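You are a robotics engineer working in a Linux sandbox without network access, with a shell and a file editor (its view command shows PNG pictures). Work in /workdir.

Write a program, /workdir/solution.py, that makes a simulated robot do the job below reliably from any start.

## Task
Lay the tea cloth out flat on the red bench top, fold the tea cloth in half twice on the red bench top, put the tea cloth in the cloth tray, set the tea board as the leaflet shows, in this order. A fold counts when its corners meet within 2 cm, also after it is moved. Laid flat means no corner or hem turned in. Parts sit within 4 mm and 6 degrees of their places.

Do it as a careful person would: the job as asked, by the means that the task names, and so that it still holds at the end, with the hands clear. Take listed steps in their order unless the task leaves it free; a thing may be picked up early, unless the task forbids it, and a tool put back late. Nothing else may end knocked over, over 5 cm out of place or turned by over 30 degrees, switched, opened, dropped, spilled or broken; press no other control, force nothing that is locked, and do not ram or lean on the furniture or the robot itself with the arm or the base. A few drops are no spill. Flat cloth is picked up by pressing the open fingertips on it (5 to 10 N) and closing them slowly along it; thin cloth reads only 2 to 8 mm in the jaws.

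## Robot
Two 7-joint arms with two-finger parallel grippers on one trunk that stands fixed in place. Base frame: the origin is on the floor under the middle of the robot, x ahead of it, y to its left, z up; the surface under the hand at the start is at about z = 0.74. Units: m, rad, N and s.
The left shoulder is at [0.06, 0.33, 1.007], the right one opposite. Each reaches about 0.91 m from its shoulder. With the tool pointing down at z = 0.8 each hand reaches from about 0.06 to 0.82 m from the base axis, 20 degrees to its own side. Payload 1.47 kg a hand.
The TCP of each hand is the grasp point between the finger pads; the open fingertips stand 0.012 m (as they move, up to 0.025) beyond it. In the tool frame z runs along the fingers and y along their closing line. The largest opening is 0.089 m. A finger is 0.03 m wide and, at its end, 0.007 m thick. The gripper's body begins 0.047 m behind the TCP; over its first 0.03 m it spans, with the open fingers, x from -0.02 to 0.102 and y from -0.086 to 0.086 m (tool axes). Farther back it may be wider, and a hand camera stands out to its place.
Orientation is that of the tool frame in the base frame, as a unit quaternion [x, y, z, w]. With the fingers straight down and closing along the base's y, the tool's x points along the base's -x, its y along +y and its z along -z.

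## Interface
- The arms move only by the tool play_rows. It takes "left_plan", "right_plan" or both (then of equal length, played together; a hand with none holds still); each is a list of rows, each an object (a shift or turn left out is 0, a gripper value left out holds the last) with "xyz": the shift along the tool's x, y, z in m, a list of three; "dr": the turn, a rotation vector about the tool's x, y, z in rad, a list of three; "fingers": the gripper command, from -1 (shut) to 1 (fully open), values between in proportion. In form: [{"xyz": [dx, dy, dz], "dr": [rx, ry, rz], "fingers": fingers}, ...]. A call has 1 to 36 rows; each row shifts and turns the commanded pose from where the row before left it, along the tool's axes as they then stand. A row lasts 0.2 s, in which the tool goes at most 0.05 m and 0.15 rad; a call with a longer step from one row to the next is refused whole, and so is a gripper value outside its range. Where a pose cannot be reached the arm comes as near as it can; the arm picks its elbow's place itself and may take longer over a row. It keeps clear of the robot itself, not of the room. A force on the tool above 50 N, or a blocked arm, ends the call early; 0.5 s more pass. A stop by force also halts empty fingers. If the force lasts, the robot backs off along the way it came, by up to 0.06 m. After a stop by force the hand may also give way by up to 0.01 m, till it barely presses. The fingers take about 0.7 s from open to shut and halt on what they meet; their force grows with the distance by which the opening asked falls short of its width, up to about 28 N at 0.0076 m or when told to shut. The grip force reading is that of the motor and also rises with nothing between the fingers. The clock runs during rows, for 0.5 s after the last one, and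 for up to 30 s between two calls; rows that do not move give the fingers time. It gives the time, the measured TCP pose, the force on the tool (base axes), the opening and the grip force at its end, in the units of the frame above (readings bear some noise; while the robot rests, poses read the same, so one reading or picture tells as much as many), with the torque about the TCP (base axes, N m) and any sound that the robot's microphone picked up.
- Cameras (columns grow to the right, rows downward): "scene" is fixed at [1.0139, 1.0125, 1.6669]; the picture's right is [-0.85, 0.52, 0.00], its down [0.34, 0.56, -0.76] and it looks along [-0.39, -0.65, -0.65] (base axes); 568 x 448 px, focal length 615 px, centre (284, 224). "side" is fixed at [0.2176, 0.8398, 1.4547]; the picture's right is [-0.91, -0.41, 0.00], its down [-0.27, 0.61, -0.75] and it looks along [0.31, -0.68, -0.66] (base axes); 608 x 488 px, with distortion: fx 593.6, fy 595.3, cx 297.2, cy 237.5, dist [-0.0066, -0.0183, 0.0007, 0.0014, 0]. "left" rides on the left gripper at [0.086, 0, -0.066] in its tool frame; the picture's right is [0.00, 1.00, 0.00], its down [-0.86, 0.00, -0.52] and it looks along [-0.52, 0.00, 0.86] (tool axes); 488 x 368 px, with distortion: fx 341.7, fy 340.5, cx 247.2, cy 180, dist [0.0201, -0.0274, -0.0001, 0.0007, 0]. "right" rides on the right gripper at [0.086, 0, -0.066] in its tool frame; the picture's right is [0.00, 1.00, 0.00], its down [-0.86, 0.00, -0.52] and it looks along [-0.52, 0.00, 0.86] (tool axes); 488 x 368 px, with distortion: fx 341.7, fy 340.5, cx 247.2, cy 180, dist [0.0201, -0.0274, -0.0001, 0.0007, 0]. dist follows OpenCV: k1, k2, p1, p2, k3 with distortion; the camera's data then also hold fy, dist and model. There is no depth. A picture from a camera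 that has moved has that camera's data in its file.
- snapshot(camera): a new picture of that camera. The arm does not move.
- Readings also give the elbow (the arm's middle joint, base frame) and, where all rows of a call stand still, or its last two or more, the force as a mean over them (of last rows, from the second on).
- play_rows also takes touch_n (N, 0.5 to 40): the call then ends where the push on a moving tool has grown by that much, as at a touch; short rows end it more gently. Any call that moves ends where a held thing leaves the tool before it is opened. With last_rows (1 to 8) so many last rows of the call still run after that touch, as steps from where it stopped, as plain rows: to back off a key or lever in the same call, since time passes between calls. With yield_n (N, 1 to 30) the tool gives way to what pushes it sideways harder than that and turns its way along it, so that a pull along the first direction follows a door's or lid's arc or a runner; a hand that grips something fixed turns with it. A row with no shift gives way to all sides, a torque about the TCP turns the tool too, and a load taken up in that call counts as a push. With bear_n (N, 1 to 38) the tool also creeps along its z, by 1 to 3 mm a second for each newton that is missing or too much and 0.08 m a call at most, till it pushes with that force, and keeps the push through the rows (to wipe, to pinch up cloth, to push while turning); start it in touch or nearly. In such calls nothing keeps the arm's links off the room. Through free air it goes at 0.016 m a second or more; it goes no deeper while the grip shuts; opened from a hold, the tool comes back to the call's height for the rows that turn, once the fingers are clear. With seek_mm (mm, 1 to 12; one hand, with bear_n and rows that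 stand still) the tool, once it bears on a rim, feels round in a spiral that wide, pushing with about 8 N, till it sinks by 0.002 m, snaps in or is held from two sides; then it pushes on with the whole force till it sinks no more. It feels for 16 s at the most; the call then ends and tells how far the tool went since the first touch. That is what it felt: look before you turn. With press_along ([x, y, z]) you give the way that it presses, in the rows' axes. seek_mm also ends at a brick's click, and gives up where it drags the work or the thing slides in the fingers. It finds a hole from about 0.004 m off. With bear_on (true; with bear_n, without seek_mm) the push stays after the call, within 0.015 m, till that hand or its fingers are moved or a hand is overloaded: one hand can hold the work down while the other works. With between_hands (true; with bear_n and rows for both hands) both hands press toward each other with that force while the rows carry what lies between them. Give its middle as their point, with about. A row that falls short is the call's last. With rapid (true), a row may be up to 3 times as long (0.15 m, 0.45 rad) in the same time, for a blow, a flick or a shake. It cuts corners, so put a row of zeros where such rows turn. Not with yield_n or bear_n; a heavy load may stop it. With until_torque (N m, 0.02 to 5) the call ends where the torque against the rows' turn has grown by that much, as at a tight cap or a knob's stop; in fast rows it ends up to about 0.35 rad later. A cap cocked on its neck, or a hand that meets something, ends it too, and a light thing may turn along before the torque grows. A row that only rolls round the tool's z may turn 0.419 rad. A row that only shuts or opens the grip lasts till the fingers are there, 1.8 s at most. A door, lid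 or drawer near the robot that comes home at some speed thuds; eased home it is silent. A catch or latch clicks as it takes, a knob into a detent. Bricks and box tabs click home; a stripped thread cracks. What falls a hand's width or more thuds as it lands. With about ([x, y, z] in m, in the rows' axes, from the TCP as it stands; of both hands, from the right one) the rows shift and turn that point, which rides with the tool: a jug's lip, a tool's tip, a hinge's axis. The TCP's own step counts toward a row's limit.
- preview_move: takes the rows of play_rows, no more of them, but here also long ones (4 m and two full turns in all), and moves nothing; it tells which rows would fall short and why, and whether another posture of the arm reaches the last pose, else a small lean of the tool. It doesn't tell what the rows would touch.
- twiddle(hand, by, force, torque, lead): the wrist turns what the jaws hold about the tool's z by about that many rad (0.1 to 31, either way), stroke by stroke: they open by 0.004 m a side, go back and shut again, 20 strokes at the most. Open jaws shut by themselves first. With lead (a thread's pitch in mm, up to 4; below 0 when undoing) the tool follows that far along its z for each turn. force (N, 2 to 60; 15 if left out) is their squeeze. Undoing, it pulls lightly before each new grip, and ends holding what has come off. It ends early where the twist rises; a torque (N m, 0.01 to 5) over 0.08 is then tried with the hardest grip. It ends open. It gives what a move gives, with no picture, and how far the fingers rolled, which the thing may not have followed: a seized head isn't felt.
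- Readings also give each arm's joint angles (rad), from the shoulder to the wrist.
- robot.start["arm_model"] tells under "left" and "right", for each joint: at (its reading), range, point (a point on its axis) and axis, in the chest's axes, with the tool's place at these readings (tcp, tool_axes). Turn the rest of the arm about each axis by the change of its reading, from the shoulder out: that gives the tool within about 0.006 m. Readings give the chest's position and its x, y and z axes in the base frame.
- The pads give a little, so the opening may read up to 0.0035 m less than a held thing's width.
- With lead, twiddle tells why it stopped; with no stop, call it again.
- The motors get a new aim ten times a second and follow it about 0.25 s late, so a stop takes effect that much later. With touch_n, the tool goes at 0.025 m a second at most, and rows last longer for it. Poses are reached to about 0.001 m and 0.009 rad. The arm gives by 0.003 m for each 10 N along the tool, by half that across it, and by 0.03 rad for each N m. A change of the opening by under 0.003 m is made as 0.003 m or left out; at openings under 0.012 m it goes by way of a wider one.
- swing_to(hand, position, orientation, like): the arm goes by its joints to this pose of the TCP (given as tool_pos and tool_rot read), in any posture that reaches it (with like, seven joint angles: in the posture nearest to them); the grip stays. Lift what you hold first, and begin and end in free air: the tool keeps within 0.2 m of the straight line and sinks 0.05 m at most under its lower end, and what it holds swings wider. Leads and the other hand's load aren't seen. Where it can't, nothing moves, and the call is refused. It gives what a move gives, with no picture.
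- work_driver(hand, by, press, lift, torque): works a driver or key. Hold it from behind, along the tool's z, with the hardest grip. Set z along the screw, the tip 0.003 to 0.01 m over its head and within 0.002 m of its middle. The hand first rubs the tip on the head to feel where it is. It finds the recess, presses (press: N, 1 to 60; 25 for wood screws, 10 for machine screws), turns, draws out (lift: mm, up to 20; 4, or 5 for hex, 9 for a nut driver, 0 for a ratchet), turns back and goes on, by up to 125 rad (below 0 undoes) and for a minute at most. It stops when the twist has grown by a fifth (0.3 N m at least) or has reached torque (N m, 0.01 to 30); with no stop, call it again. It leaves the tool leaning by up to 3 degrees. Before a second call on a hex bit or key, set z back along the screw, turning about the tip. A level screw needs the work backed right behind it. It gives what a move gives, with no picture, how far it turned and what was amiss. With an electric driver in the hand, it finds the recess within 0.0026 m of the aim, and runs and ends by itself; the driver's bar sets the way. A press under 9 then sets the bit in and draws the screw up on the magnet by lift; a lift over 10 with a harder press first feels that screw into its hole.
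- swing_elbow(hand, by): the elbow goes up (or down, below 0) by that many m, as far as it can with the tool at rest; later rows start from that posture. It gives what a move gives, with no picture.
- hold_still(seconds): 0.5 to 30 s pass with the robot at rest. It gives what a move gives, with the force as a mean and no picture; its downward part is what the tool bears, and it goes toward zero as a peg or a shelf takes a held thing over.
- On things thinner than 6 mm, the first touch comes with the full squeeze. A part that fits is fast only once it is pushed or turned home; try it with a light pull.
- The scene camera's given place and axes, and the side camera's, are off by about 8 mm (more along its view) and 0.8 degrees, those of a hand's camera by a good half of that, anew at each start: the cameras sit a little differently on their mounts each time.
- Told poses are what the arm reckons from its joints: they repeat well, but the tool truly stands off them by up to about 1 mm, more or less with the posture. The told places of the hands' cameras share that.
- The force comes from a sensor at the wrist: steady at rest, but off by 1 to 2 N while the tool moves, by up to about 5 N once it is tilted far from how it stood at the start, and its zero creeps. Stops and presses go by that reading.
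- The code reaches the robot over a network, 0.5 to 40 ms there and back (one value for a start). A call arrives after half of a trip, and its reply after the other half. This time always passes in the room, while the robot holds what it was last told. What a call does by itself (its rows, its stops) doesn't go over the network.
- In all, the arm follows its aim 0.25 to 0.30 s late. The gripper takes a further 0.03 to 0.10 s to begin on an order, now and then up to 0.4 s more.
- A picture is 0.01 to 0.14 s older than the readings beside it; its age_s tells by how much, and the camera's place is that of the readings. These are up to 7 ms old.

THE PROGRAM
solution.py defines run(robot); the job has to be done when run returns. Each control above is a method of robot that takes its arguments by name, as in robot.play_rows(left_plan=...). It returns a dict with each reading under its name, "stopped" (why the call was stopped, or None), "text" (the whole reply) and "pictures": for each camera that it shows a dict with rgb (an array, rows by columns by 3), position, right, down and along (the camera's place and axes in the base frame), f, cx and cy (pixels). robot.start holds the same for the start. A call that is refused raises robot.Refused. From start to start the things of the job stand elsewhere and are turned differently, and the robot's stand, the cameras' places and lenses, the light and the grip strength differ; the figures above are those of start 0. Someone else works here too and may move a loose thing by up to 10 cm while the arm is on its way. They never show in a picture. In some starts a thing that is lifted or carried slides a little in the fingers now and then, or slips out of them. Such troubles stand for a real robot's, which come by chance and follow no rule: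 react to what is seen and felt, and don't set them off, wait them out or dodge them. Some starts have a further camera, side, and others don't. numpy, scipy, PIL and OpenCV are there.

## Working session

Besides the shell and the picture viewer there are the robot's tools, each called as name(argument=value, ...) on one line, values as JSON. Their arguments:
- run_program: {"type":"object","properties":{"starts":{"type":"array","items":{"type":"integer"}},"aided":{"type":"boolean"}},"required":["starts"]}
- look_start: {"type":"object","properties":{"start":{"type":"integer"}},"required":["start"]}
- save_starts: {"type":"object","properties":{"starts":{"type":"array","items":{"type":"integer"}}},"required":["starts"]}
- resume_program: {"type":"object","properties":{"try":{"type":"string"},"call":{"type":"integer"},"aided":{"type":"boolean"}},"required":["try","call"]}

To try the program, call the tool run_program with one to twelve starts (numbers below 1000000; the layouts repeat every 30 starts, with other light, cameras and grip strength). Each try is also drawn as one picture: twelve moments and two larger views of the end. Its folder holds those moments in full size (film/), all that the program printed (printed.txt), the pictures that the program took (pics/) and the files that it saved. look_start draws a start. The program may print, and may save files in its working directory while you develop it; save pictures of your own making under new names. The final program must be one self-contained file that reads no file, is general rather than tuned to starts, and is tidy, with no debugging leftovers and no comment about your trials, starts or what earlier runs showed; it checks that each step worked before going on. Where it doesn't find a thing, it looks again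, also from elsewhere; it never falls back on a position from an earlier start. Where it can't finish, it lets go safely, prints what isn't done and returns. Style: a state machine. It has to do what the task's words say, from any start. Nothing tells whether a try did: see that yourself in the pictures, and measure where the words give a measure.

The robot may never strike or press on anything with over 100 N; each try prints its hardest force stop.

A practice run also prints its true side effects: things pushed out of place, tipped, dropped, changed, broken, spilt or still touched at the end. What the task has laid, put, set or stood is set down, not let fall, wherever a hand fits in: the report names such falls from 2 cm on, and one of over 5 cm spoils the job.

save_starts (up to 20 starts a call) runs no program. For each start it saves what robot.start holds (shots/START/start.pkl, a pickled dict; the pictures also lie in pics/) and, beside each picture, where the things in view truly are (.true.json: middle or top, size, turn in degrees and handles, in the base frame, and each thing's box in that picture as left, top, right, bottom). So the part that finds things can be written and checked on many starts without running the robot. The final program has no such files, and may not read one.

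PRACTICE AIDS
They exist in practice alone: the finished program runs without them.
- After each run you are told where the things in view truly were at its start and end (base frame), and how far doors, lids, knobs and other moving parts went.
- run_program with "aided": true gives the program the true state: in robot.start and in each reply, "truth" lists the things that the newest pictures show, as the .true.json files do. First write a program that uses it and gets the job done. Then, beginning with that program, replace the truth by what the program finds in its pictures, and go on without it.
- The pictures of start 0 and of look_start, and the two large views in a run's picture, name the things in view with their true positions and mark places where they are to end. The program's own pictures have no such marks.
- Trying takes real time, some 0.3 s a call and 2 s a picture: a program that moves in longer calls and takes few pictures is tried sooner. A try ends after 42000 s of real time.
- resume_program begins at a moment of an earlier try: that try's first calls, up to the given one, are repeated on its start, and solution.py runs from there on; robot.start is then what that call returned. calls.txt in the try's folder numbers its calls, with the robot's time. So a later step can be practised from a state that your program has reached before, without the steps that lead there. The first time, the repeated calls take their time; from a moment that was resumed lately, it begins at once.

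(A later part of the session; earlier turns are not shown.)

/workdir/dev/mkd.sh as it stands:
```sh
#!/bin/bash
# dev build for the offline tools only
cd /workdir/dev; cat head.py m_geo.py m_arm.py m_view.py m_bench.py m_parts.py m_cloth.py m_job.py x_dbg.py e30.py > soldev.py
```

```bash
cd /workdir/dev; cat x_dbg.py; cat e58.py; cat m_arm.py; cat mk.sh final.py
```

```text
NAME = {'tasting cup': 'cup', 'brewing pot': 'pot', 'tea strainer': 'strainer', 'pot lid': 'lid', 'leaf caddy': 'caddy'}
def dbg(f, *args): return f(*args)
def save_o(im):
    save_o.n += 1; cv2.imwrite('o%02d.png' % save_o.n, im)
save_o.n = 0
def cl(a):
    t = truth(a.shot, 'tea cloth')
    if t: log('   cloth', np.array(t[0]['own_corners']).tolist(), 'open', t[0]['lies_open'], 'top', t[0]['top_z'])
    return np.array(t[0]['own_corners']) if t else None
def st(a, tag, hs=HANDS):
    l = a.last
    log('  ', tag, *[f"| {h[0]} {a.tip(h)} w{l[h+'_width']}" for h in hs], (l['stopped'] or '')[:20])
def scene(a):
    a.shot = a.robot.snapshot(camera='scene'); return cl(a)
def true_part(a, kind, at):
    T = [t for t in a.shot.get('truth', []) if NAME.get(t['name']) == kind.name]
    return min(T, key=lambda t: norm(np.array(t['centre'][:2]) - at)) if T else None
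def part_error(a, part, tag, fresh=False):
    if fresh: save_o(a.view('left' if a.pose('left')[2] < 1 else 'right').rgb[..., ::-1])
    t = true_part(a, part.kind, part.at)
    if not fresh and (not t or norm(part.at - t['centre'][:2]) < 0.002): return
    log(' ', part.kind.name, part.at, tag, t and (np.round(1000 * (part.at - t['centre'][:2]), 1), t['tilt'], t['foot_top_z']), 't', a.last['time'])
def held_error(a, part, at):
    v = a.view('left'); t = true_part(a, part.kind, at); save_o(v.rgb[..., ::-1])
    pickle.dump((v.__dict__, part.kind.name, at, a.pose('left'), a.shot.get('truth')), open('held%02d.pkl' % save_o.n, 'wb'))
    log('   held', t and (np.round(1000 * (t['centre'][:2] - at), 1), t['tilt'], t['foot_top_z']), 'q', np.round(a.last['left_joint angles'], 1))
def show_sight(self, v, s, G):
    a = self.arms; t = truth(a.shot, 'tea cloth'); C = np.array(t[0]['own_corners']) if t else None
    pickle.dump((v.__dict__, G.low, t), open('sight%02d.pkl' % (save_o.n + 1), 'wb'))
    im = v.plan(G, BENCH_Z + 0.002)[0][::-1, ::-1, ::-1].copy()
    def px(p): return tuple(np.round(np.array(G.shape) - 1 - (p[:2] - G.low) / G.cell).astype(int)[::-1].tolist())
    for k in s.corners:
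        for e, l in k.hems: cv2.line(im, px(k.at), px(k.at + e * l), (0, 255, 0) if k.skew < 0.22 else (255, 128, 0), 1)
    if C is not None:
        for k, q in enumerate(C): cv2.circle(im, px(q), 4, (0, 255, 255), 1); cv2.putText(im, str(k), px(q + 0.005), 0, 0.5, (0, 255, 255), 1)
        t = truth(a.shot, 'tea cloth')[0]
        cv2.putText(im, 'open %.2f top %.3f A %.2f' % (t['lies_open'], t['top_z'], s.area / .295 ** 2), (5, 390), 0, 0.6, (0, 255, 255), 1)
    mm = lambda x: np.round(1000 * np.asarray(x)).astype(int)
    save_o(im); log('  o%d' % save_o.n, 'sides', mm(s.sides), 'area %.3f' % (s.area / .295 ** 2), 'cuts', mm(s.cuts), 'dent', mm(s.dent()), 'true', C is not None and (t['lies_open'], mm(norm(C - np.roll(C, 1, 0))), mm(norm(C[:2] - C[2:]))))
    if C is not None and norm(C - C[0]).max() < 0.08: spread(a, '     ')
def pick_pairs(self, sight, pairs, skip):
    t = truth(self.arms.shot, 'tea cloth') if hasattr(self.arms, 'shot') else None
    if not t: return pairs
    C = np.array(t[0]['own_corners'])[:, :2]
    log('pairs', skip, [['%d/%d' % (np.argmin(norm(C - c)), 1000 * norm(C - c).min()) for c in p] for p in pairs])
    return pairs
def stow_depth(d): return d
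def fold_path(path, length): return path
def variant():
    f = '/workdir/dev/variant.txt'; n = int(open(f).read())
    if 'runs' in os.getcwd(): open(f, 'w').write(str(n + 1))
    log('variant', n); return n
def spread(a, tag=''):
    t = truth(a.shot, 'tea cloth')
    if not t: return log(tag, 'not seen')
    C = np.array(t[0]['own_corners']); D = C[:, None] - C[None]
    log(tag, 'max2d %.0f max3d %.0f' % (1000 * norm(D[..., :2]).max(), 1000 * norm(D).max()), np.round(1000 * (C - [*C.mean(0)[:2], .74])).astype(int).tolist(), 'top', t[0]['top_z'])
def side_shot(a, h, tag=''):
    v = a.view(h); spread(a, tag); save_o(cv2.resize(v.rgb[:300, 60:428, ::-1], (400, 326)))
def top_shot(a, h, p, tag='', d=0.3):
    a.move({h: view_pose(above(p, 0), d, PI, hand=h)}, width=OPEN); v = a.view(h); spread(a, tag)
    G = Grid(np.asarray(p) - 0.13, np.asarray(p) + 0.13, 0.0008); im = v.plan(G, BENCH_Z + 0.005)[0][::-1, ::-1, ::-1].copy()
    for t in truth(a.shot, 'tea cloth'):
        for k, q in enumerate(np.array(t['own_corners'])):
            q = v.ground(v.project(q), BENCH_Z + 0.005); px = tuple(np.round(np.array(G.shape) - 1 - (q[:2] - G.low) / G.cell).astype(int)[::-1].tolist())
            cv2.circle(im, px, 2, (0, 255, 255), -1); cv2.putText(im, str(k), (px[0] + 3, px[1] - 3), 0, 0.4, (0, 255, 255), 1)
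    save_o(im); return v
def scene_spread(a, tag):
    a.shot = a.robot.snapshot(camera='scene'); spread(a, tag)
def trouble_log(job, e):
    a = job.arms; log('TROUBLE', e, a.pose('left')[:3], a.pose('right')[:3], 'call', a.robot.n)
    if not isinstance(e, Trouble):
        import traceback; log(traceback.format_exc()[-700:])
def save_board(P, v):
    pickle.dump((v.__dict__, tuple(P.bench.board), P.arms.shot.get('truth')), open('board%02d.pkl' % len(P.bench.seated), 'wb'))
class Counted:
    """Counts the calls, so that the log names resume points."""
    def __init__(self, robot): self.robot, self.start, self.Refused, self.n = robot, robot.start, robot.Refused, 0
    def __getattr__(self, name):
        def call(**k):
            self.n += 1
            r = getattr(self.robot, name)(**k)
            if 'right_elbow' in r and r['right_elbow'][1] < -0.47: log('ELBOW', self.n, np.array(r['right_elbow']), np.array(r['right_joint angles'][:3]), np.array(r['right_tool_pos']))
            return r
        return call
def flat_state(x):
    if isinstance(x, Part): return ('Part', x.kind.name, x.at, x.base)
    if isinstance(x, Box): return ('Box',) + tuple(x)
    if isinstance(x, list): return [flat_state(y) for y in x]
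    if isinstance(x, dict): return {SEATS.index(k): flat_state(y) for k, y in x.items()}
    return x
def full_state(x):
    if isinstance(x, list): return [full_state(y) for y in x]
    if isinstance(x, dict): return {SEATS[k]: full_state(y) for k, y in x.items()}
    if isinstance(x, tuple) and not isinstance(x[0], str): return x
    if isinstance(x, tuple) and x[0] == 'Part': return Part([k for k in KINDS if k.name == x[1]][0], *x[2:])
    if isinstance(x, tuple) and x[0] == 'Box': return Box(*x[1:])
    return x
def enter(job, state):
    import time
    a = job.arms; log('>', state, 'call', a.robot.n, 't', a.last['time'], 'wall', int(time.time() - enter.t0))
    keep = {k: v for k, v in job.__dict__.items() if isinstance(v, (str, int, float, np.ndarray, dict))}
    pickle.dump((state, a.robot.n, a.mounts, a.rest, {k: flat_state(v) for k, v in job.bench.__dict__.items() if k != 'arms'}, keep), open('state%.1f.pkl' % a.last['time'], 'wb'))
    if job.done >= globals().get('STOP_DONE', 9) or state in STOP_AT or a.last['time'] - enter.__dict__.setdefault('s0', a.last['time']) > CAP: raise SystemExit
import time, glob
enter.t0 = time.time(); log('clock', time.strftime('%H:%M:%S'))
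def restore(job, state):
    t = job.arms.last['time']
    if t < 1: return state
    F = sorted(glob.glob('/workdir/runs/*_start%d/state*.pkl' % START), key=lambda f: (round(abs(float(f.split('state')[-1][:-4]) - t), 1), f))
    state, job.arms.robot.n, job.arms.mounts, job.arms.rest, B, keep = pickle.load(open(F[0], 'rb')); log('restored', F[0], t)
    job.bench.__dict__.update({k: full_state(v) for k, v in B.items()}); job.__dict__.update(keep); job.tries = Counter(take_up=1); job.lately = Counter(); job.bench.seated = job.bench.seated or {}; job.bench.__dict__.setdefault('track', job.bench.tow_track(job.bench.fold + [-0.129, 0.074], 0, 1))
    global STOP_AT; STOP_AT = RESUMED_STOP; globals().get('on_resume', id)(job)
    return RESUME.get(state, state)
def run(robot):
    try: Job(Counted(robot)).work()
    except SystemExit: pass
    except Exception:
        import traceback; log(traceback.format_exc()[-900:])
def stow_profile(to_go, h, l): return h, l
def stow_moves(self, poses, to_go): self.arms.move({'left': poses[1:]}, step=0.02)
def right_shot(a, p, tag, yaw=1.0, d=0.3):
    a.move({'right': view_pose(above(p, 0.01), d, yaw, -0.45, 'right')}, width=OPEN); v = a.view('right'); spread(a, tag)
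    c = v.project(above(p, 0.01)).astype(int).clip([130, 100], [358, 268]); save_o(cv2.resize(v.rgb[c[1] - 100:c[1] + 100, c[0] - 130:c[0] + 130, ::-1], (520, 400), interpolation=cv2.INTER_CUBIC))
def tow_sides(b): return range(4)

def stroke_force(f): return f
def posture_error(P, kind, at, posture):
    a = P.arms; t = true_part(a, kind, at); save_o(a.shot['pictures'][next(iter(a.shot['pictures']))]['rgb'][..., ::-1])
    log('   true', t and (t['centre'], t['tilt'], t['yaw']))
STOP_AT, RESUME, CAP, CORNER_SHOTS, RESUMED_STOP = ('set_board',), {}, 800, False, ()
_wake, _fit = Job.wake, fit_posture
def fit_posture(views, kind, at):
    pickle.dump(([v.__dict__ for v in views], kind.name, at), open('fallen%02d.pkl' % (save_o.n + 1), 'wb'))
    return _fit(views, kind, at)
def wake(self):
    _wake(self)
    P, a, b = self.parts, self.arms, self.bench; rng = np.random.default_rng(START)
    kind = (CADDY, CUP, CADDY, CUP, POT, STRAINER)[START % 6]
    part = min((p for p in b.loose if p.kind is kind), key=lambda p: reach('left', p.at))
    seat = next(s for s in SEATS if s.kind is kind)
    for _ in range(2): P.bring_near(part, seat)
    if START % 12 in (2, 3, 9):
        at, base = b.board.centre + [0.02, 0], BOARD_TOP
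    else:
        places, costs = P.free_places(lambda q: norm(q - part.at) + 5 * abs(reach('left', q) - 0.5) + 5 * np.maximum(0.18 - b.inset(q), 0), [part]); at, base = places[np.argmin(costs)], 0
    lean, end = P.take('left', part, at, base, 0.02)
    with P.holding_on('left', kind):
        P.carry('left', part, lean, end, base)
        a.shift(['left'], [0, 0, 0.1])
        up = np.r_[above(at, base + kind.height / 2), 0, 0]
        poses = [axis_pose(kind, up, easy_yaw('left', at) + s * t, min(lean + 1.05, 1.15)) for s in rng.permutation([1, -1]) for t in rng.permutation([0.9, 1.3, 1.6])]
        pose = poses[np.argmax(np.minimum(b.gaps(poses, 0.07, [part]), 0.03))]
        a.move({'left': [pose + [0, 0, 0.1, 0, 0, 0], pose + [0, 0, 0.02, 0, 0, 0]]}, step=0.02)
        P.lower('left', pose)
        a.grip(['left'], OPEN)
    a.shift(['left'], [0, 0, 0.1]); P.retire('left')
    self.done = 3
    return 'survey'
Job.wake = wake
HOME = {"left": np.array([0.44, 0.45, 1.1, PI, 0, 0]), "right": np.array([0.5, -0.27, 1.1, PI, 0, 0])}


def row_between(start, end):
    back = rotation(start).T
    return {"xyz": (back @ (end - start)[:3]).tolist(), "dr": Rot.from_matrix(back @ rotation(end)).as_rotvec().tolist()}


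class Arms:
    """Moves both arms through lists of poses and keeps the last readings."""

    def __init__(self, robot):
        self.robot = robot
        self.last = robot.start
        self.mounts = {hand: np.zeros(6) for hand in HANDS}
        self.rest = {"left": pose_at("left", [0.42, 0.58, 1.08], PI), "right": pose_at("right", [0.5, -0.35, 1.08], PI)}

    def pose(self, hand):
        yaw, lean = attitude(Rot.from_quat(self.last[hand + "_tool_rot"]).as_matrix())
        return np.r_[self.last[hand + "_tool_pos"], yaw, lean]

    def width(self, hand):
        return self.last[hand + "_width"]

    def pull(self, hand):
        """The level part of the force on a hand."""
        return np.array(self.last[hand + "_ft_force"]) * [1, 1, 0]

    def tip(self, hand):
        pose = self.pose(hand)
        return pose[:3] + tip_length(self.width(hand)) * rotation(pose)[:, 2]

    def call(self, control, **arguments):
        try:
            self.last = control(**arguments)
        except self.robot.Refused as refusal:
            raise Trouble("a call was refused: %s" % refusal) from None
        return self.last["stopped"]

    def play(self, plans, **options):
        return self.call(self.robot.play_rows, **{hand + "_plan": rows for hand, rows in plans.items()}, **options)

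    def tracks(self, ways, step=0.045, turn=0.13):
        """Cuts ways into steps. Close to the bench, a hand sinks slowly, so that it meets nothing hard at speed."""
        stages = np.array([np.vstack([self.pose(hand), way]) for hand, way in ways.items()])
        stages[..., 3] = [[easy_yaw(hand, p) + twist(hand, p, p[3]) for p in own] for hand, own in zip(ways, stages)]
        legs = np.diff(stages, axis=1)
        sinks = -legs[..., 2] * (stages[:, 1:, 2] < BENCH_Z + 0.07)
        counts = np.ceil(np.max([norm(legs[..., :3]) / step, norm(legs[..., 3:]) / turn, sinks / 0.01], axis=(0, 1)) + 1e-6).astype(int)
        return {hand: np.vstack([own[:1]] + [np.linspace(own[i], own[i + 1], n + 1)[1:] for i, n in enumerate(counts)])
                for hand, own in zip(ways, stages)}

    def move(self, ways, step=0.045, turn=0.13, width=None, **options):
        """Takes each hand through its poses. Returns why it stopped if options allow a stop."""
        ways = {hand: np.array([pose_at(hand, p[:3], p[3], p[4:]) for p in np.atleast_2d(way)]) for hand, way in ways.items()}
        if step <= 0.005:
            self.wait(0.5)
        plans = {hand: [row_between(*pair) for pair in zip(poses, poses[1:])] for hand, poses in self.tracks(ways, step, turn).items()}
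        if width is not None:
            for rows in plans.values():
                rows[0]["fingers"] = finger_command(width)
        for first in range(0, len(next(iter(plans.values()))), 36):
            stopped = self.play({hand: rows[first:first + 36] for hand, rows in plans.items()}, **options)
            if stopped and options:
                return stopped
            if stopped:
                raise Trouble("a move was stopped: " + str(stopped))
        for hand, way in ways.items():
            if norm(self.pose(hand)[:3] - way[-1, :3]) > (0.04 if "bear_n" in options else 0.015):
                dbg(log, "SHORT", hand, way[-1], self.pose(hand), self.last[hand + "_joint angles"])
                raise Trouble("the %s hand fell short" % hand)
        return None

    def cross(self, ways, **options):
        """Takes hands through free air. They turn only while they are well apart, and go one after the other if that leaves more room."""
        def apart(poses, hand):
            return poses[hand] + [0, SIDE[hand] * np.clip((0.34 - poses["left"][1] + poses["right"][1]) / len(ways), 0, 0.12), 0, 0, 0, 0]

        def room(order):
            return round(min(0.01, *(arm_gap(dict(zip(order, poses))) for poses in zip(*self.tracks(order).values()))), 2)

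        here = {hand: self.pose(hand) for hand in HANDS}
        there = {**here, **{hand: way[0] for hand, way in ways.items()}}
        wide = {hand: [apart(here, hand), apart(there, hand)] for hand in ways}
        orders = [wide] + [{first: wide[first] + wide[first][1:], second: wide[second][:1] + wide[second]} for first, second in permutations(ways, 2)]
        orders = [{hand: [*order[hand], *way] for hand, way in ways.items()} for order in orders]
        self.move(max(orders, key=room) if len(ways) > 1 else orders[0], **options)

    def shift(self, hands, by, **options):
        return self.move({hand: self.pose(hand) + np.r_[by, 0, 0, 0] for hand in hands}, **options)

    def nudge(self, steps, **options):
        """Shifts each hand by its steps from where it was last told to be, as while it presses on something."""
        return self.play({hand: [{"xyz": (rotation(self.pose(hand)).T @ step).tolist()} for step in own]
                          for hand, own in steps.items()}, **options)

    def grip(self, hands, width):
        self.play({hand: [{"fingers": finger_command(width)}] for hand in hands})

    def wait(self, seconds):
        self.call(self.robot.hold_still, seconds=seconds)

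    def swing(self, hand, pose):
        """Goes to a pose by the joints, into the posture with the elbow up and the wrist untwisted."""
        bearing = easy_yaw(hand, pose) - PI
        like = [-SIDE[hand] * bearing, -0.3, 0, 2.0, 0, 1.4, 0]
        self.call(self.robot.swing_to, hand=hand, position=pose[:3].tolist(), like=like,
                  orientation=Rot.from_matrix(rotation(pose)).as_quat().tolist())

    def askew(self, hand):
        """Whether an elbow has wandered aside, or the upper arm has wound up against the first joint."""
        pan, _, roll = self.last[hand + "_joint angles"][:3]
        return abs(roll) > 0.5 or abs(pan - roll) > 1.0 or self.last[hand + "_elbow"][2] < SHOULDER[hand][2] + 0.2

    def halfway(self, hand):
        """A pose on the way to the place of rest that keeps the wrist away from the shoulder."""
        pose = self.pose(hand)
        middle = (pose + self.rest[hand]) / 2
        middle[:2] += unit(middle[:2] - SHOULDER[hand][:2]) * max(0.44 - reach(hand, middle), 0)
        middle[3] = easy_yaw(hand, middle) + (twist(hand, pose, pose[3]) + twist(hand, self.rest[hand], PI)) / 2
        return middle

    def park(self, hands):
        """Takes hands that are in free air to their places of rest, and brings back their elbows.
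        The right elbow comes back first, as a wall may stand on its side."""
        ways = {hand: [self.halfway(hand), self.rest[hand]] for hand in hands
                if norm(self.pose(hand)[:3] - self.rest[hand][:3]) > 0.01 and not (hand == "right" and self.askew(hand))}
        if ways:
            self.cross(ways)
        for hand in filter(self.askew, hands):
            dbg(log, "straighten", hand, np.array(self.last[hand + "_joint angles"][:3]), self.pose(hand)[:3])
            if hand == "right" and arm_gap({hand: HOME[hand], "left": self.pose("left")}) > 0.1:
                self.swing(hand, HOME[hand])
                self.move({hand: self.rest[hand]})
            else:
                self.swing(hand, self.rest[hand])

    def untangle(self):
        """Frees arms that have run into each other or to the end of a joint."""
        for hand in 2 * HANDS:
            with suppress(Trouble):
                self.shift([hand], [0, 0, 0.05], step=0.02, rapid=False)
            with suppress(Trouble):
                self.shift([hand], 0.1 * unit(HOME[hand][:3] - self.pose(hand)[:3]), step=0.02, rapid=False)
        for hand in 2 * HANDS:
            with suppress(Trouble):
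                self.swing(hand, HOME[hand])

    def view(self, hand, settle=0.5):
        self.wait(settle)
        self.shot = self.robot.snapshot(camera=hand)
        view = View(self.shot["pictures"][hand], self.width(hand), self.mounts[hand])
        view.hide(*arm_balls(OTHER[hand], self.pose(OTHER[hand]), np.array(self.last[OTHER[hand] + "_elbow"])))
        return view
#!/bin/bash
cd /workdir/dev; cat head.py m_geo.py m_arm.py m_view.py m_bench.py m_parts.py m_cloth.py m_job.py x_dbg.py "$@" > ../solution.py; python3 -m py_compile ../solution.py && rm -rf ../__pycache__
python3 /workdir/dev/names.py
"""builds the clean solution.py"""
import re, subprocess
parts = [open('/workdir/dev/%s.py' % n).read().strip('\n') for n in 'm_geo m_arm m_view m_bench m_parts m_cloth m_job'.split()]
src = open('/workdir/dev/top.py').read() + '\n\n\n'.join(parts) + '\n\n\ndef run(robot):\n    Job(robot).work()\n'
src = '\n'.join(l for l in src.split('\n') if not re.match(r'\s*(\w+ = )?dbg\(', l))
src = src.replace('self.shot = self.robot.snapshot(camera=hand)\n        view = View(self.shot["pictures"][hand],', 'picture = self.robot.snapshot(camera=hand)["pictures"][hand]\n        view = View(picture,')
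assert 'dbg' not in src and 'log(' not in src.replace('np.log(', '') and '.shot' not in src
compile(src, 'solution.py', 'exec')
open('/workdir/solution.py', 'w').write(src)
subprocess.run(['python3', '/workdir/dev/names.py'])
print(len(src.split('\n')), 'lines')
```

```bash
cd /workdir/dev; cat ld.py; ls; ls ../runs | tail -15; ls ../runs/149_start660 ../runs/149_start660/pics | head -80; sed -n 262,285p m_parts.py
```

```text
"""loads a saved state into a Job without a robot"""
import sys,pickle,os,glob; sys.path.insert(0,'/workdir')
import numpy as np,cv2
start=pickle.load(open('/workdir/shots/0/start.pkl','rb'))
sys.path.insert(0,"/workdir/dev"); import soldev as S
class R:
    class Refused(Exception): pass
    start=start
def states(run): return sorted(glob.glob('/workdir/runs/%s/state*.pkl'%run),key=lambda f: float(f.split('state')[-1][:-4]))
def load(f):
    j=S.Job(R()); state,n,j.arms.mounts,j.arms.rest,B,keep=pickle.load(open(f,'rb'))
    j.bench.__dict__.update({k:S.full_state(v) for k,v in B.items()}); j.__dict__.update(keep); j.bench.seated=j.bench.seated or {}
    return j,state
def draw(b,extra=None,k=2):
    C=S.MAP.points(); im=np.zeros(S.MAP.shape+(3,),np.uint8); im[b.top]=(60,60,120)
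    im[b.top&(b.hindrance(C,False)>0)]=(90,90,170)
    if extra is not None: im[extra]=(60,140,60)
    im[b.clutter]=(200,200,200)
    for box,c in((b.board,(0,200,230)),(b.tray,(30,80,130)),(b.leaflet,(255,255,255))): im[box.distance(C)<0]=c
    for p in b.loose: im[S.norm(C-p.at)<p.kind.radius]=(200,200,0) if b.hindrance(p.at,False)==0 else (0,0,255)
    return cv2.resize(im[::-1,::-1][:,:360],None,fx=k,fy=k,interpolation=cv2.INTER_NEAREST)
def sight(run,k,j=None,level=.002):
    d,low,t=pickle.load(open('/workdir/runs/%s/sight%02d.pkl'%(run,k),'rb')); v=S.View.__new__(S.View); v.__dict__.update(d); G=S.Grid(low,low+.6,.0015)
    s=S.Sight(v,G,j.bench.open_cells(G) if j else np.ones(G.shape,bool),level); s.t=t[0] if t else None; s.v=v; s.G=G; return s
base0.py
checks.py
chk1.py
chk2.py
chk3.py
clr.py
cols.sh
cshots.py
cz.py
dr.py
dr2.py
draws.py
e1.py
e10.py
e11.py
e12.py
e13.py
e14.py
e15.py
e16.py
e17.py
e18.py
e19.py
e2.py
e20.py
e21.py
e22.py
e23.py
e24.py
e25.py
e26.py
e26_good.py
e27.py
e28.py
e29.py
e3.py
e30.py
e31.py
e32.py
e33.py
e34.py
e4.py
e40.py
e41.py
e42.py
e43.py
e44.py
e45.py
e46.py
e47.py
e48.py
e49.py
e5.py
e50.py
e51.py
e52.py
e53.py
e54.py
e55.py
e56.py
e57.py
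e58.py
e6.py
e7.py
e8.py
e9.py
ed.py
edge.py
final.py
first.sh
fl.sh
flat.py
folds.py
folds2.py
folds3.py
folds4.py
gab.py
gab2.py
head.py
heaps.py
held.py
hems.py
hemveto.py
hl.py
hs.py
hs2.py
hs3.py
hv.py
kite.py
last.sh
lay.py
layers.py
ld.py
lib.py
lid.py
looks.py
m_arm.py
m_bench.py
m_cloth.py
m_geo.py
m_job.py
m_parts.py
m_view.py
mk.sh
mkd.sh
mock.py
mock2.py
mock3.py
mont.py
mounts071.pkl
names.py
notch.py
old_cloth.py
osh.sh
pairfit.py
pairfit2.py
pairfit3.py
pairs.py
phase.py
pics.sh
plan_tow.py
policy.py
prof.py
rows.sh
sc.py
sc2.py
scr.py
seq.sh
show.sh
sides.py
sl.sh
snaps.py
soldev.py
spine.py
sq.sh
stows.py
stretch.py
t1.py
t2.py
tint.py
tipshow.py
top.py
topc.py
tracks.py
trayl.py
trk2.py
trk3.py
tuck.py
variant.txt
ver.py
virt.py
vis0.py
wv.py
x_cloth.py
x_dbg.py
x_truth.py
zoom.py
146_start652
146_start653
146_start654
146_start655
147_start654
149_start660
149_start661
149_start662
149_start663
149_start664
149_start665
149_start666
149_start667
149_start668
149_start669
../runs/149_start660:
calls.txt
film
film.png
log.txt
pics
printed.txt
solution.py
state0.0.pkl
state126.6.pkl
state239.3.pkl

../runs/149_start660/pics:
000_left.json
000_left.png
000_right.json
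000_right.png
000_scene.json
000_scene.png
000_side.json
000_side.png
006_left.json
006_left.png
008_right.json
008_right.png
012_left.json
012_left.png
014_right.json
014_right.png
018_left.json
018_left.png
020_right.json
020_right.png
023_left.json
023_left.png
026_right.json
026_right.png
029_left.json
029_left.png
032_right.json
032_right.png
035_left.json
035_left.png
037_right.json
037_right.png
041_right.json
041_right.png
044_right.json
044_right.png
052_left.json
052_left.png
056_left.json
056_left.png
059_left.json
059_left.png
063_left.json
063_left.png
067_left.json
067_left.png
070_left.json
070_left.png
076_left.json
076_left.png
103_left.json
103_left.png
105_right.json
105_right.png
109_left.json
109_left.png
111_right.json
111_right.png
114_left.json
114_left.png
116_right.json
116_right.png
120_left.json
120_left.png
122_right.json
122_right.png
125_left.json

    def free_places(self, cost, skip=()):
        """Places on the bench, and their costs with the want of room added."""
        places = MAP.points()[::4, ::4].reshape(-1, 2)
        places = places[self.bench.inset(places) > 0.05]
        distances, heights = self.bench.surroundings(places, skip)
        room = (distances - np.where(heights > 0.066, 0.05, 0)).min(-1)
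        return places, np.where(room > 0.05, cost(places) + 5 * np.maximum(0.07 - room, 0), np.inf)

    def raising(self, hand, kind, posture):
        """The cost, the hand and both end poses for taking a fallen part and standing it on the bench. The hand
        tips about its closing line; where it cannot tip all the way, the part settles by the rest."""
        places, costs = self.free_places(lambda places: norm(places - posture[:2]) + 5 * np.maximum(abs(reach(hand, places) - 0.5) - 0.06, 0))
        best = (np.inf, hand, None, None)
        for sense, lean in product((1, -1), LEANS):
            first, start = self.best_pose(hand, [axis_pose(kind, posture, posture[3] + PI * (sense > 0), lean)], kind.width + 0.02, ())
            last = np.clip(lean + sense * posture[4], -0.6, 1.0)
            rest = abs(lean + sense * posture[4] - last)
            first += 10 * rest + abs(last) + 0.5 * abs(lean)
            for index in np.argsort(costs)[:60:6]:
                if rest < 0.45 and first + costs[index] < best[0]:
                    upright, yaw = np.r_[above(places[index], kind.height / 2), 0, 0], easy_yaw(hand, places[index])
                    poses = [axis_pose(kind, upright, yaw + side * turn, last) for side in (-1, 1) for turn in (1.3, PI / 2)]
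                    second, end = self.best_pose(hand, poses, kind.width + 0.02, ())
```

```bash
cd /workdir/dev; sed -i "s/if k != 'arms'}, keep)/if k not in ('arms', 'patches')}, keep)/" x_dbg.py; ./mkd.sh >/dev/null; cat m_view.py | head -60; cat ../runs/149_start660/pics/103_left.json; head -30 ../runs/149_start660/calls.txt; cat ../runs/149_start660/log.txt | tail -20
```

```text
class View:
    """One picture of a hand's camera, with its geometry."""

    def __init__(self, picture, width, mount=np.zeros(6)):
        self.rgb = picture["rgb"]
        self.told = np.array(picture["position"], float), np.array([picture["right"], picture["down"], picture["along"]], float).T
        self.seat(mount)
        self.K = np.array([[picture["f"], 0, picture["cx"]], [0, picture.get("fy", picture["f"]), picture["cy"]], [0, 0, 1.0]])
        self.dist = np.array(picture.get("dist", np.zeros(5)), float)
        self.clear = np.full(self.rgb.shape[:2], 255, np.uint8)
        end = tip_length(width) + 0.003
        for side in (-1, 1):
            box = [[x, side * (width / 2 + y), z] for x in (-0.018, 0.018)
                   for y, z in ((-0.003, end), (0.011, end), (-0.003, -0.05), (0.034, -0.05))]
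            outline = self.pixels((np.array(box) - CAMERA_AT) @ CAMERA_AXES)
            cv2.fillConvexPoly(self.clear, cv2.convexHull(outline.astype(np.int32)), 0)

    def tints(self):
        """Green over red, blue over green, and brightness, as logarithms less those of the bench."""
        level = np.log(cv2.GaussianBlur(self.rgb.astype(np.float32), (0, 0), 0.8) + 6)
        layers = level[..., 1] - level[..., 0], level[..., 2] - level[..., 1], level.mean(-1)
        seen = self.clear > 0
        bench = seen & (layers[0] < np.percentile(layers[0][seen], 10) + 0.15)
        return np.dstack([layer - np.median(layer[bench]) for layer in layers])

    def seat(self, mount):
        """Corrects the told place of the camera by a shift and a turn in its own axes."""
        eye, axes = self.told
        self.eye, self.axes = eye + axes @ mount[:3], axes @ Rot.from_rotvec(mount[3:]).as_matrix()
        return self

    def hide(self, centres, radii):
        """Marks what lies behind these balls as not shown."""
        seen = (centres - self.eye) @ self.axes
        for spot, pixel, radius in zip(seen, self.pixels(seen), radii):
            if spot[2] > 0.03 and norm(spot[:2]) < 1.1 * spot[2] + radius:
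                size = self.K[0, 0] * radius * norm(spot) / spot[2] ** 2
                cv2.circle(self.clear, tuple(int(v) for v in pixel), int(size), 0, -1)

    def pixels(self, seen):
        depth = np.maximum(seen[..., 2], 1e-3)
        x, y = seen[..., 0] / depth, seen[..., 1] / depth
        r = np.minimum(x * x + y * y, 1.2)
        k1, k2, p1, p2, k3 = self.dist
        gain = 1 + r * (k1 + r * (k2 + r * k3))
        u = x * gain + 2 * p1 * x * y + p2 * (r + 2 * x * x)
        v = y * gain + p1 * (r + 2 * y * y) + 2 * p2 * x * y
        return np.stack([self.K[0, 0] * u + self.K[0, 2], self.K[1, 1] * v + self.K[1, 2]], -1)

    def project(self, points):
        return self.pixels((np.asarray(points, float) - self.eye) @ self.axes)

    def ground(self, pixels, z):
        """Where the rays through the pixels meet the level z."""
        pixels = np.asarray(pixels, float)
        flat = cv2.undistortPoints(pixels.reshape(-1, 1, 2), self.K, self.dist).reshape(-1, 2)
        rays = np.c_[flat, np.ones(len(flat))] @ self.axes.T
        return (self.eye + rays * ((z - self.eye[2]) / rays[:, 2])[:, None]).reshape(pixels.shape[:-1] + (3,))

    def plan(self, grid, z, image=None):
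{"position": [0.4871, 0.404, 1.2358], "right": [-0.004, -0.9994, 0.0325], "down": [-0.9883, 0.0089, 0.1524], "along": [-0.1527, -0.0315, -0.9878], "f": 341.7, "cx": 247.2, "cy": 180.0, "fy": 340.5, "dist": [0.0201, -0.0274, -0.0001, 0.0007, 0], "model": "radial", "age_s": 0.021}1 3.4 s swing_to
2 7.0 s swing_to
3 9.1 s play_rows
4 10.1 s hold_still
5 10.2 s snapshot
6 11.2 s hold_still
7 11.2 s snapshot
8 12.9 s play_rows
9 13.9 s hold_still
10 13.9 s snapshot
11 15.0 s hold_still
12 15.0 s snapshot
13 17.1 s play_rows
14 18.1 s hold_still
15 18.1 s snapshot
16 19.2 s hold_still
17 19.2 s snapshot
18 22.1 s play_rows
19 23.1 s hold_still
20 23.1 s snapshot
21 24.2 s hold_still
22 24.2 s snapshot
23 26.3 s play_rows
24 27.3 s hold_still
25 27.3 s snapshot
26 28.4 s hold_still
27 28.4 s snapshot
28 30.5 s play_rows
29 31.5 s hold_still
30 31.5 s snapshot
   hover [-.137  .831]
straighten left [ .417 -.244 -.897] [.42  .579 1.083]
> survey call 82 t 126.6 wall 130
ELBOW 113 [-.145 -.496  1.145] [ .548 -1.218 -.733] [ .345 -.564  1.14 ]
ELBOW 114 [-.145 -.496  1.145] [ .548 -1.216 -.733] [ .345 -.564  1.141]
ELBOW 116 [ .088 -.519  1.235] [ 1.443 -.705 -1.424] [ .62  -.56   1.139]
ELBOW 117 [ .087 -.52   1.235] [ 1.436 -.707 -1.419] [ .62  -.559  1.139]
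ELBOW 119 [ .087 -.52   1.235] [ 1.44  -.707 -1.422] [ .62  -.56   1.139]
straighten right [ 1.44  -.707 -1.422] [ .62  -.56   1.139]
survey 7 0
ELBOW 152 [-.141 -.503  1.142] [ .576 -1.229 -.738] [ .348 -.563  1.139]
ELBOW 153 [-.141 -.503  1.142] [ .576 -1.227 -.738] [ .348 -.563  1.139]
ELBOW 155 [ .089 -.525  1.23 ] [ 1.45  -.735 -1.407] [ .621 -.559  1.139]
ELBOW 156 [ .087 -.525  1.23 ] [ 1.445 -.735 -1.403] [ .621 -.559  1.139]
ELBOW 158 [ .087 -.525  1.23 ] [ 1.443 -.735 -1.403] [ .621 -.558  1.139]
straighten left [-.878 -.148  .244] [.418 .581 1.079]
ELBOW 159 [ .087 -.525  1.23 ] [ 1.443 -.735 -1.403] [ .621 -.559  1.139]
straighten right [ 1.443 -.735 -1.403] [ .621 -.559  1.139]
survey 8 0
> set_board call 161 t 239.3 wall 265
```

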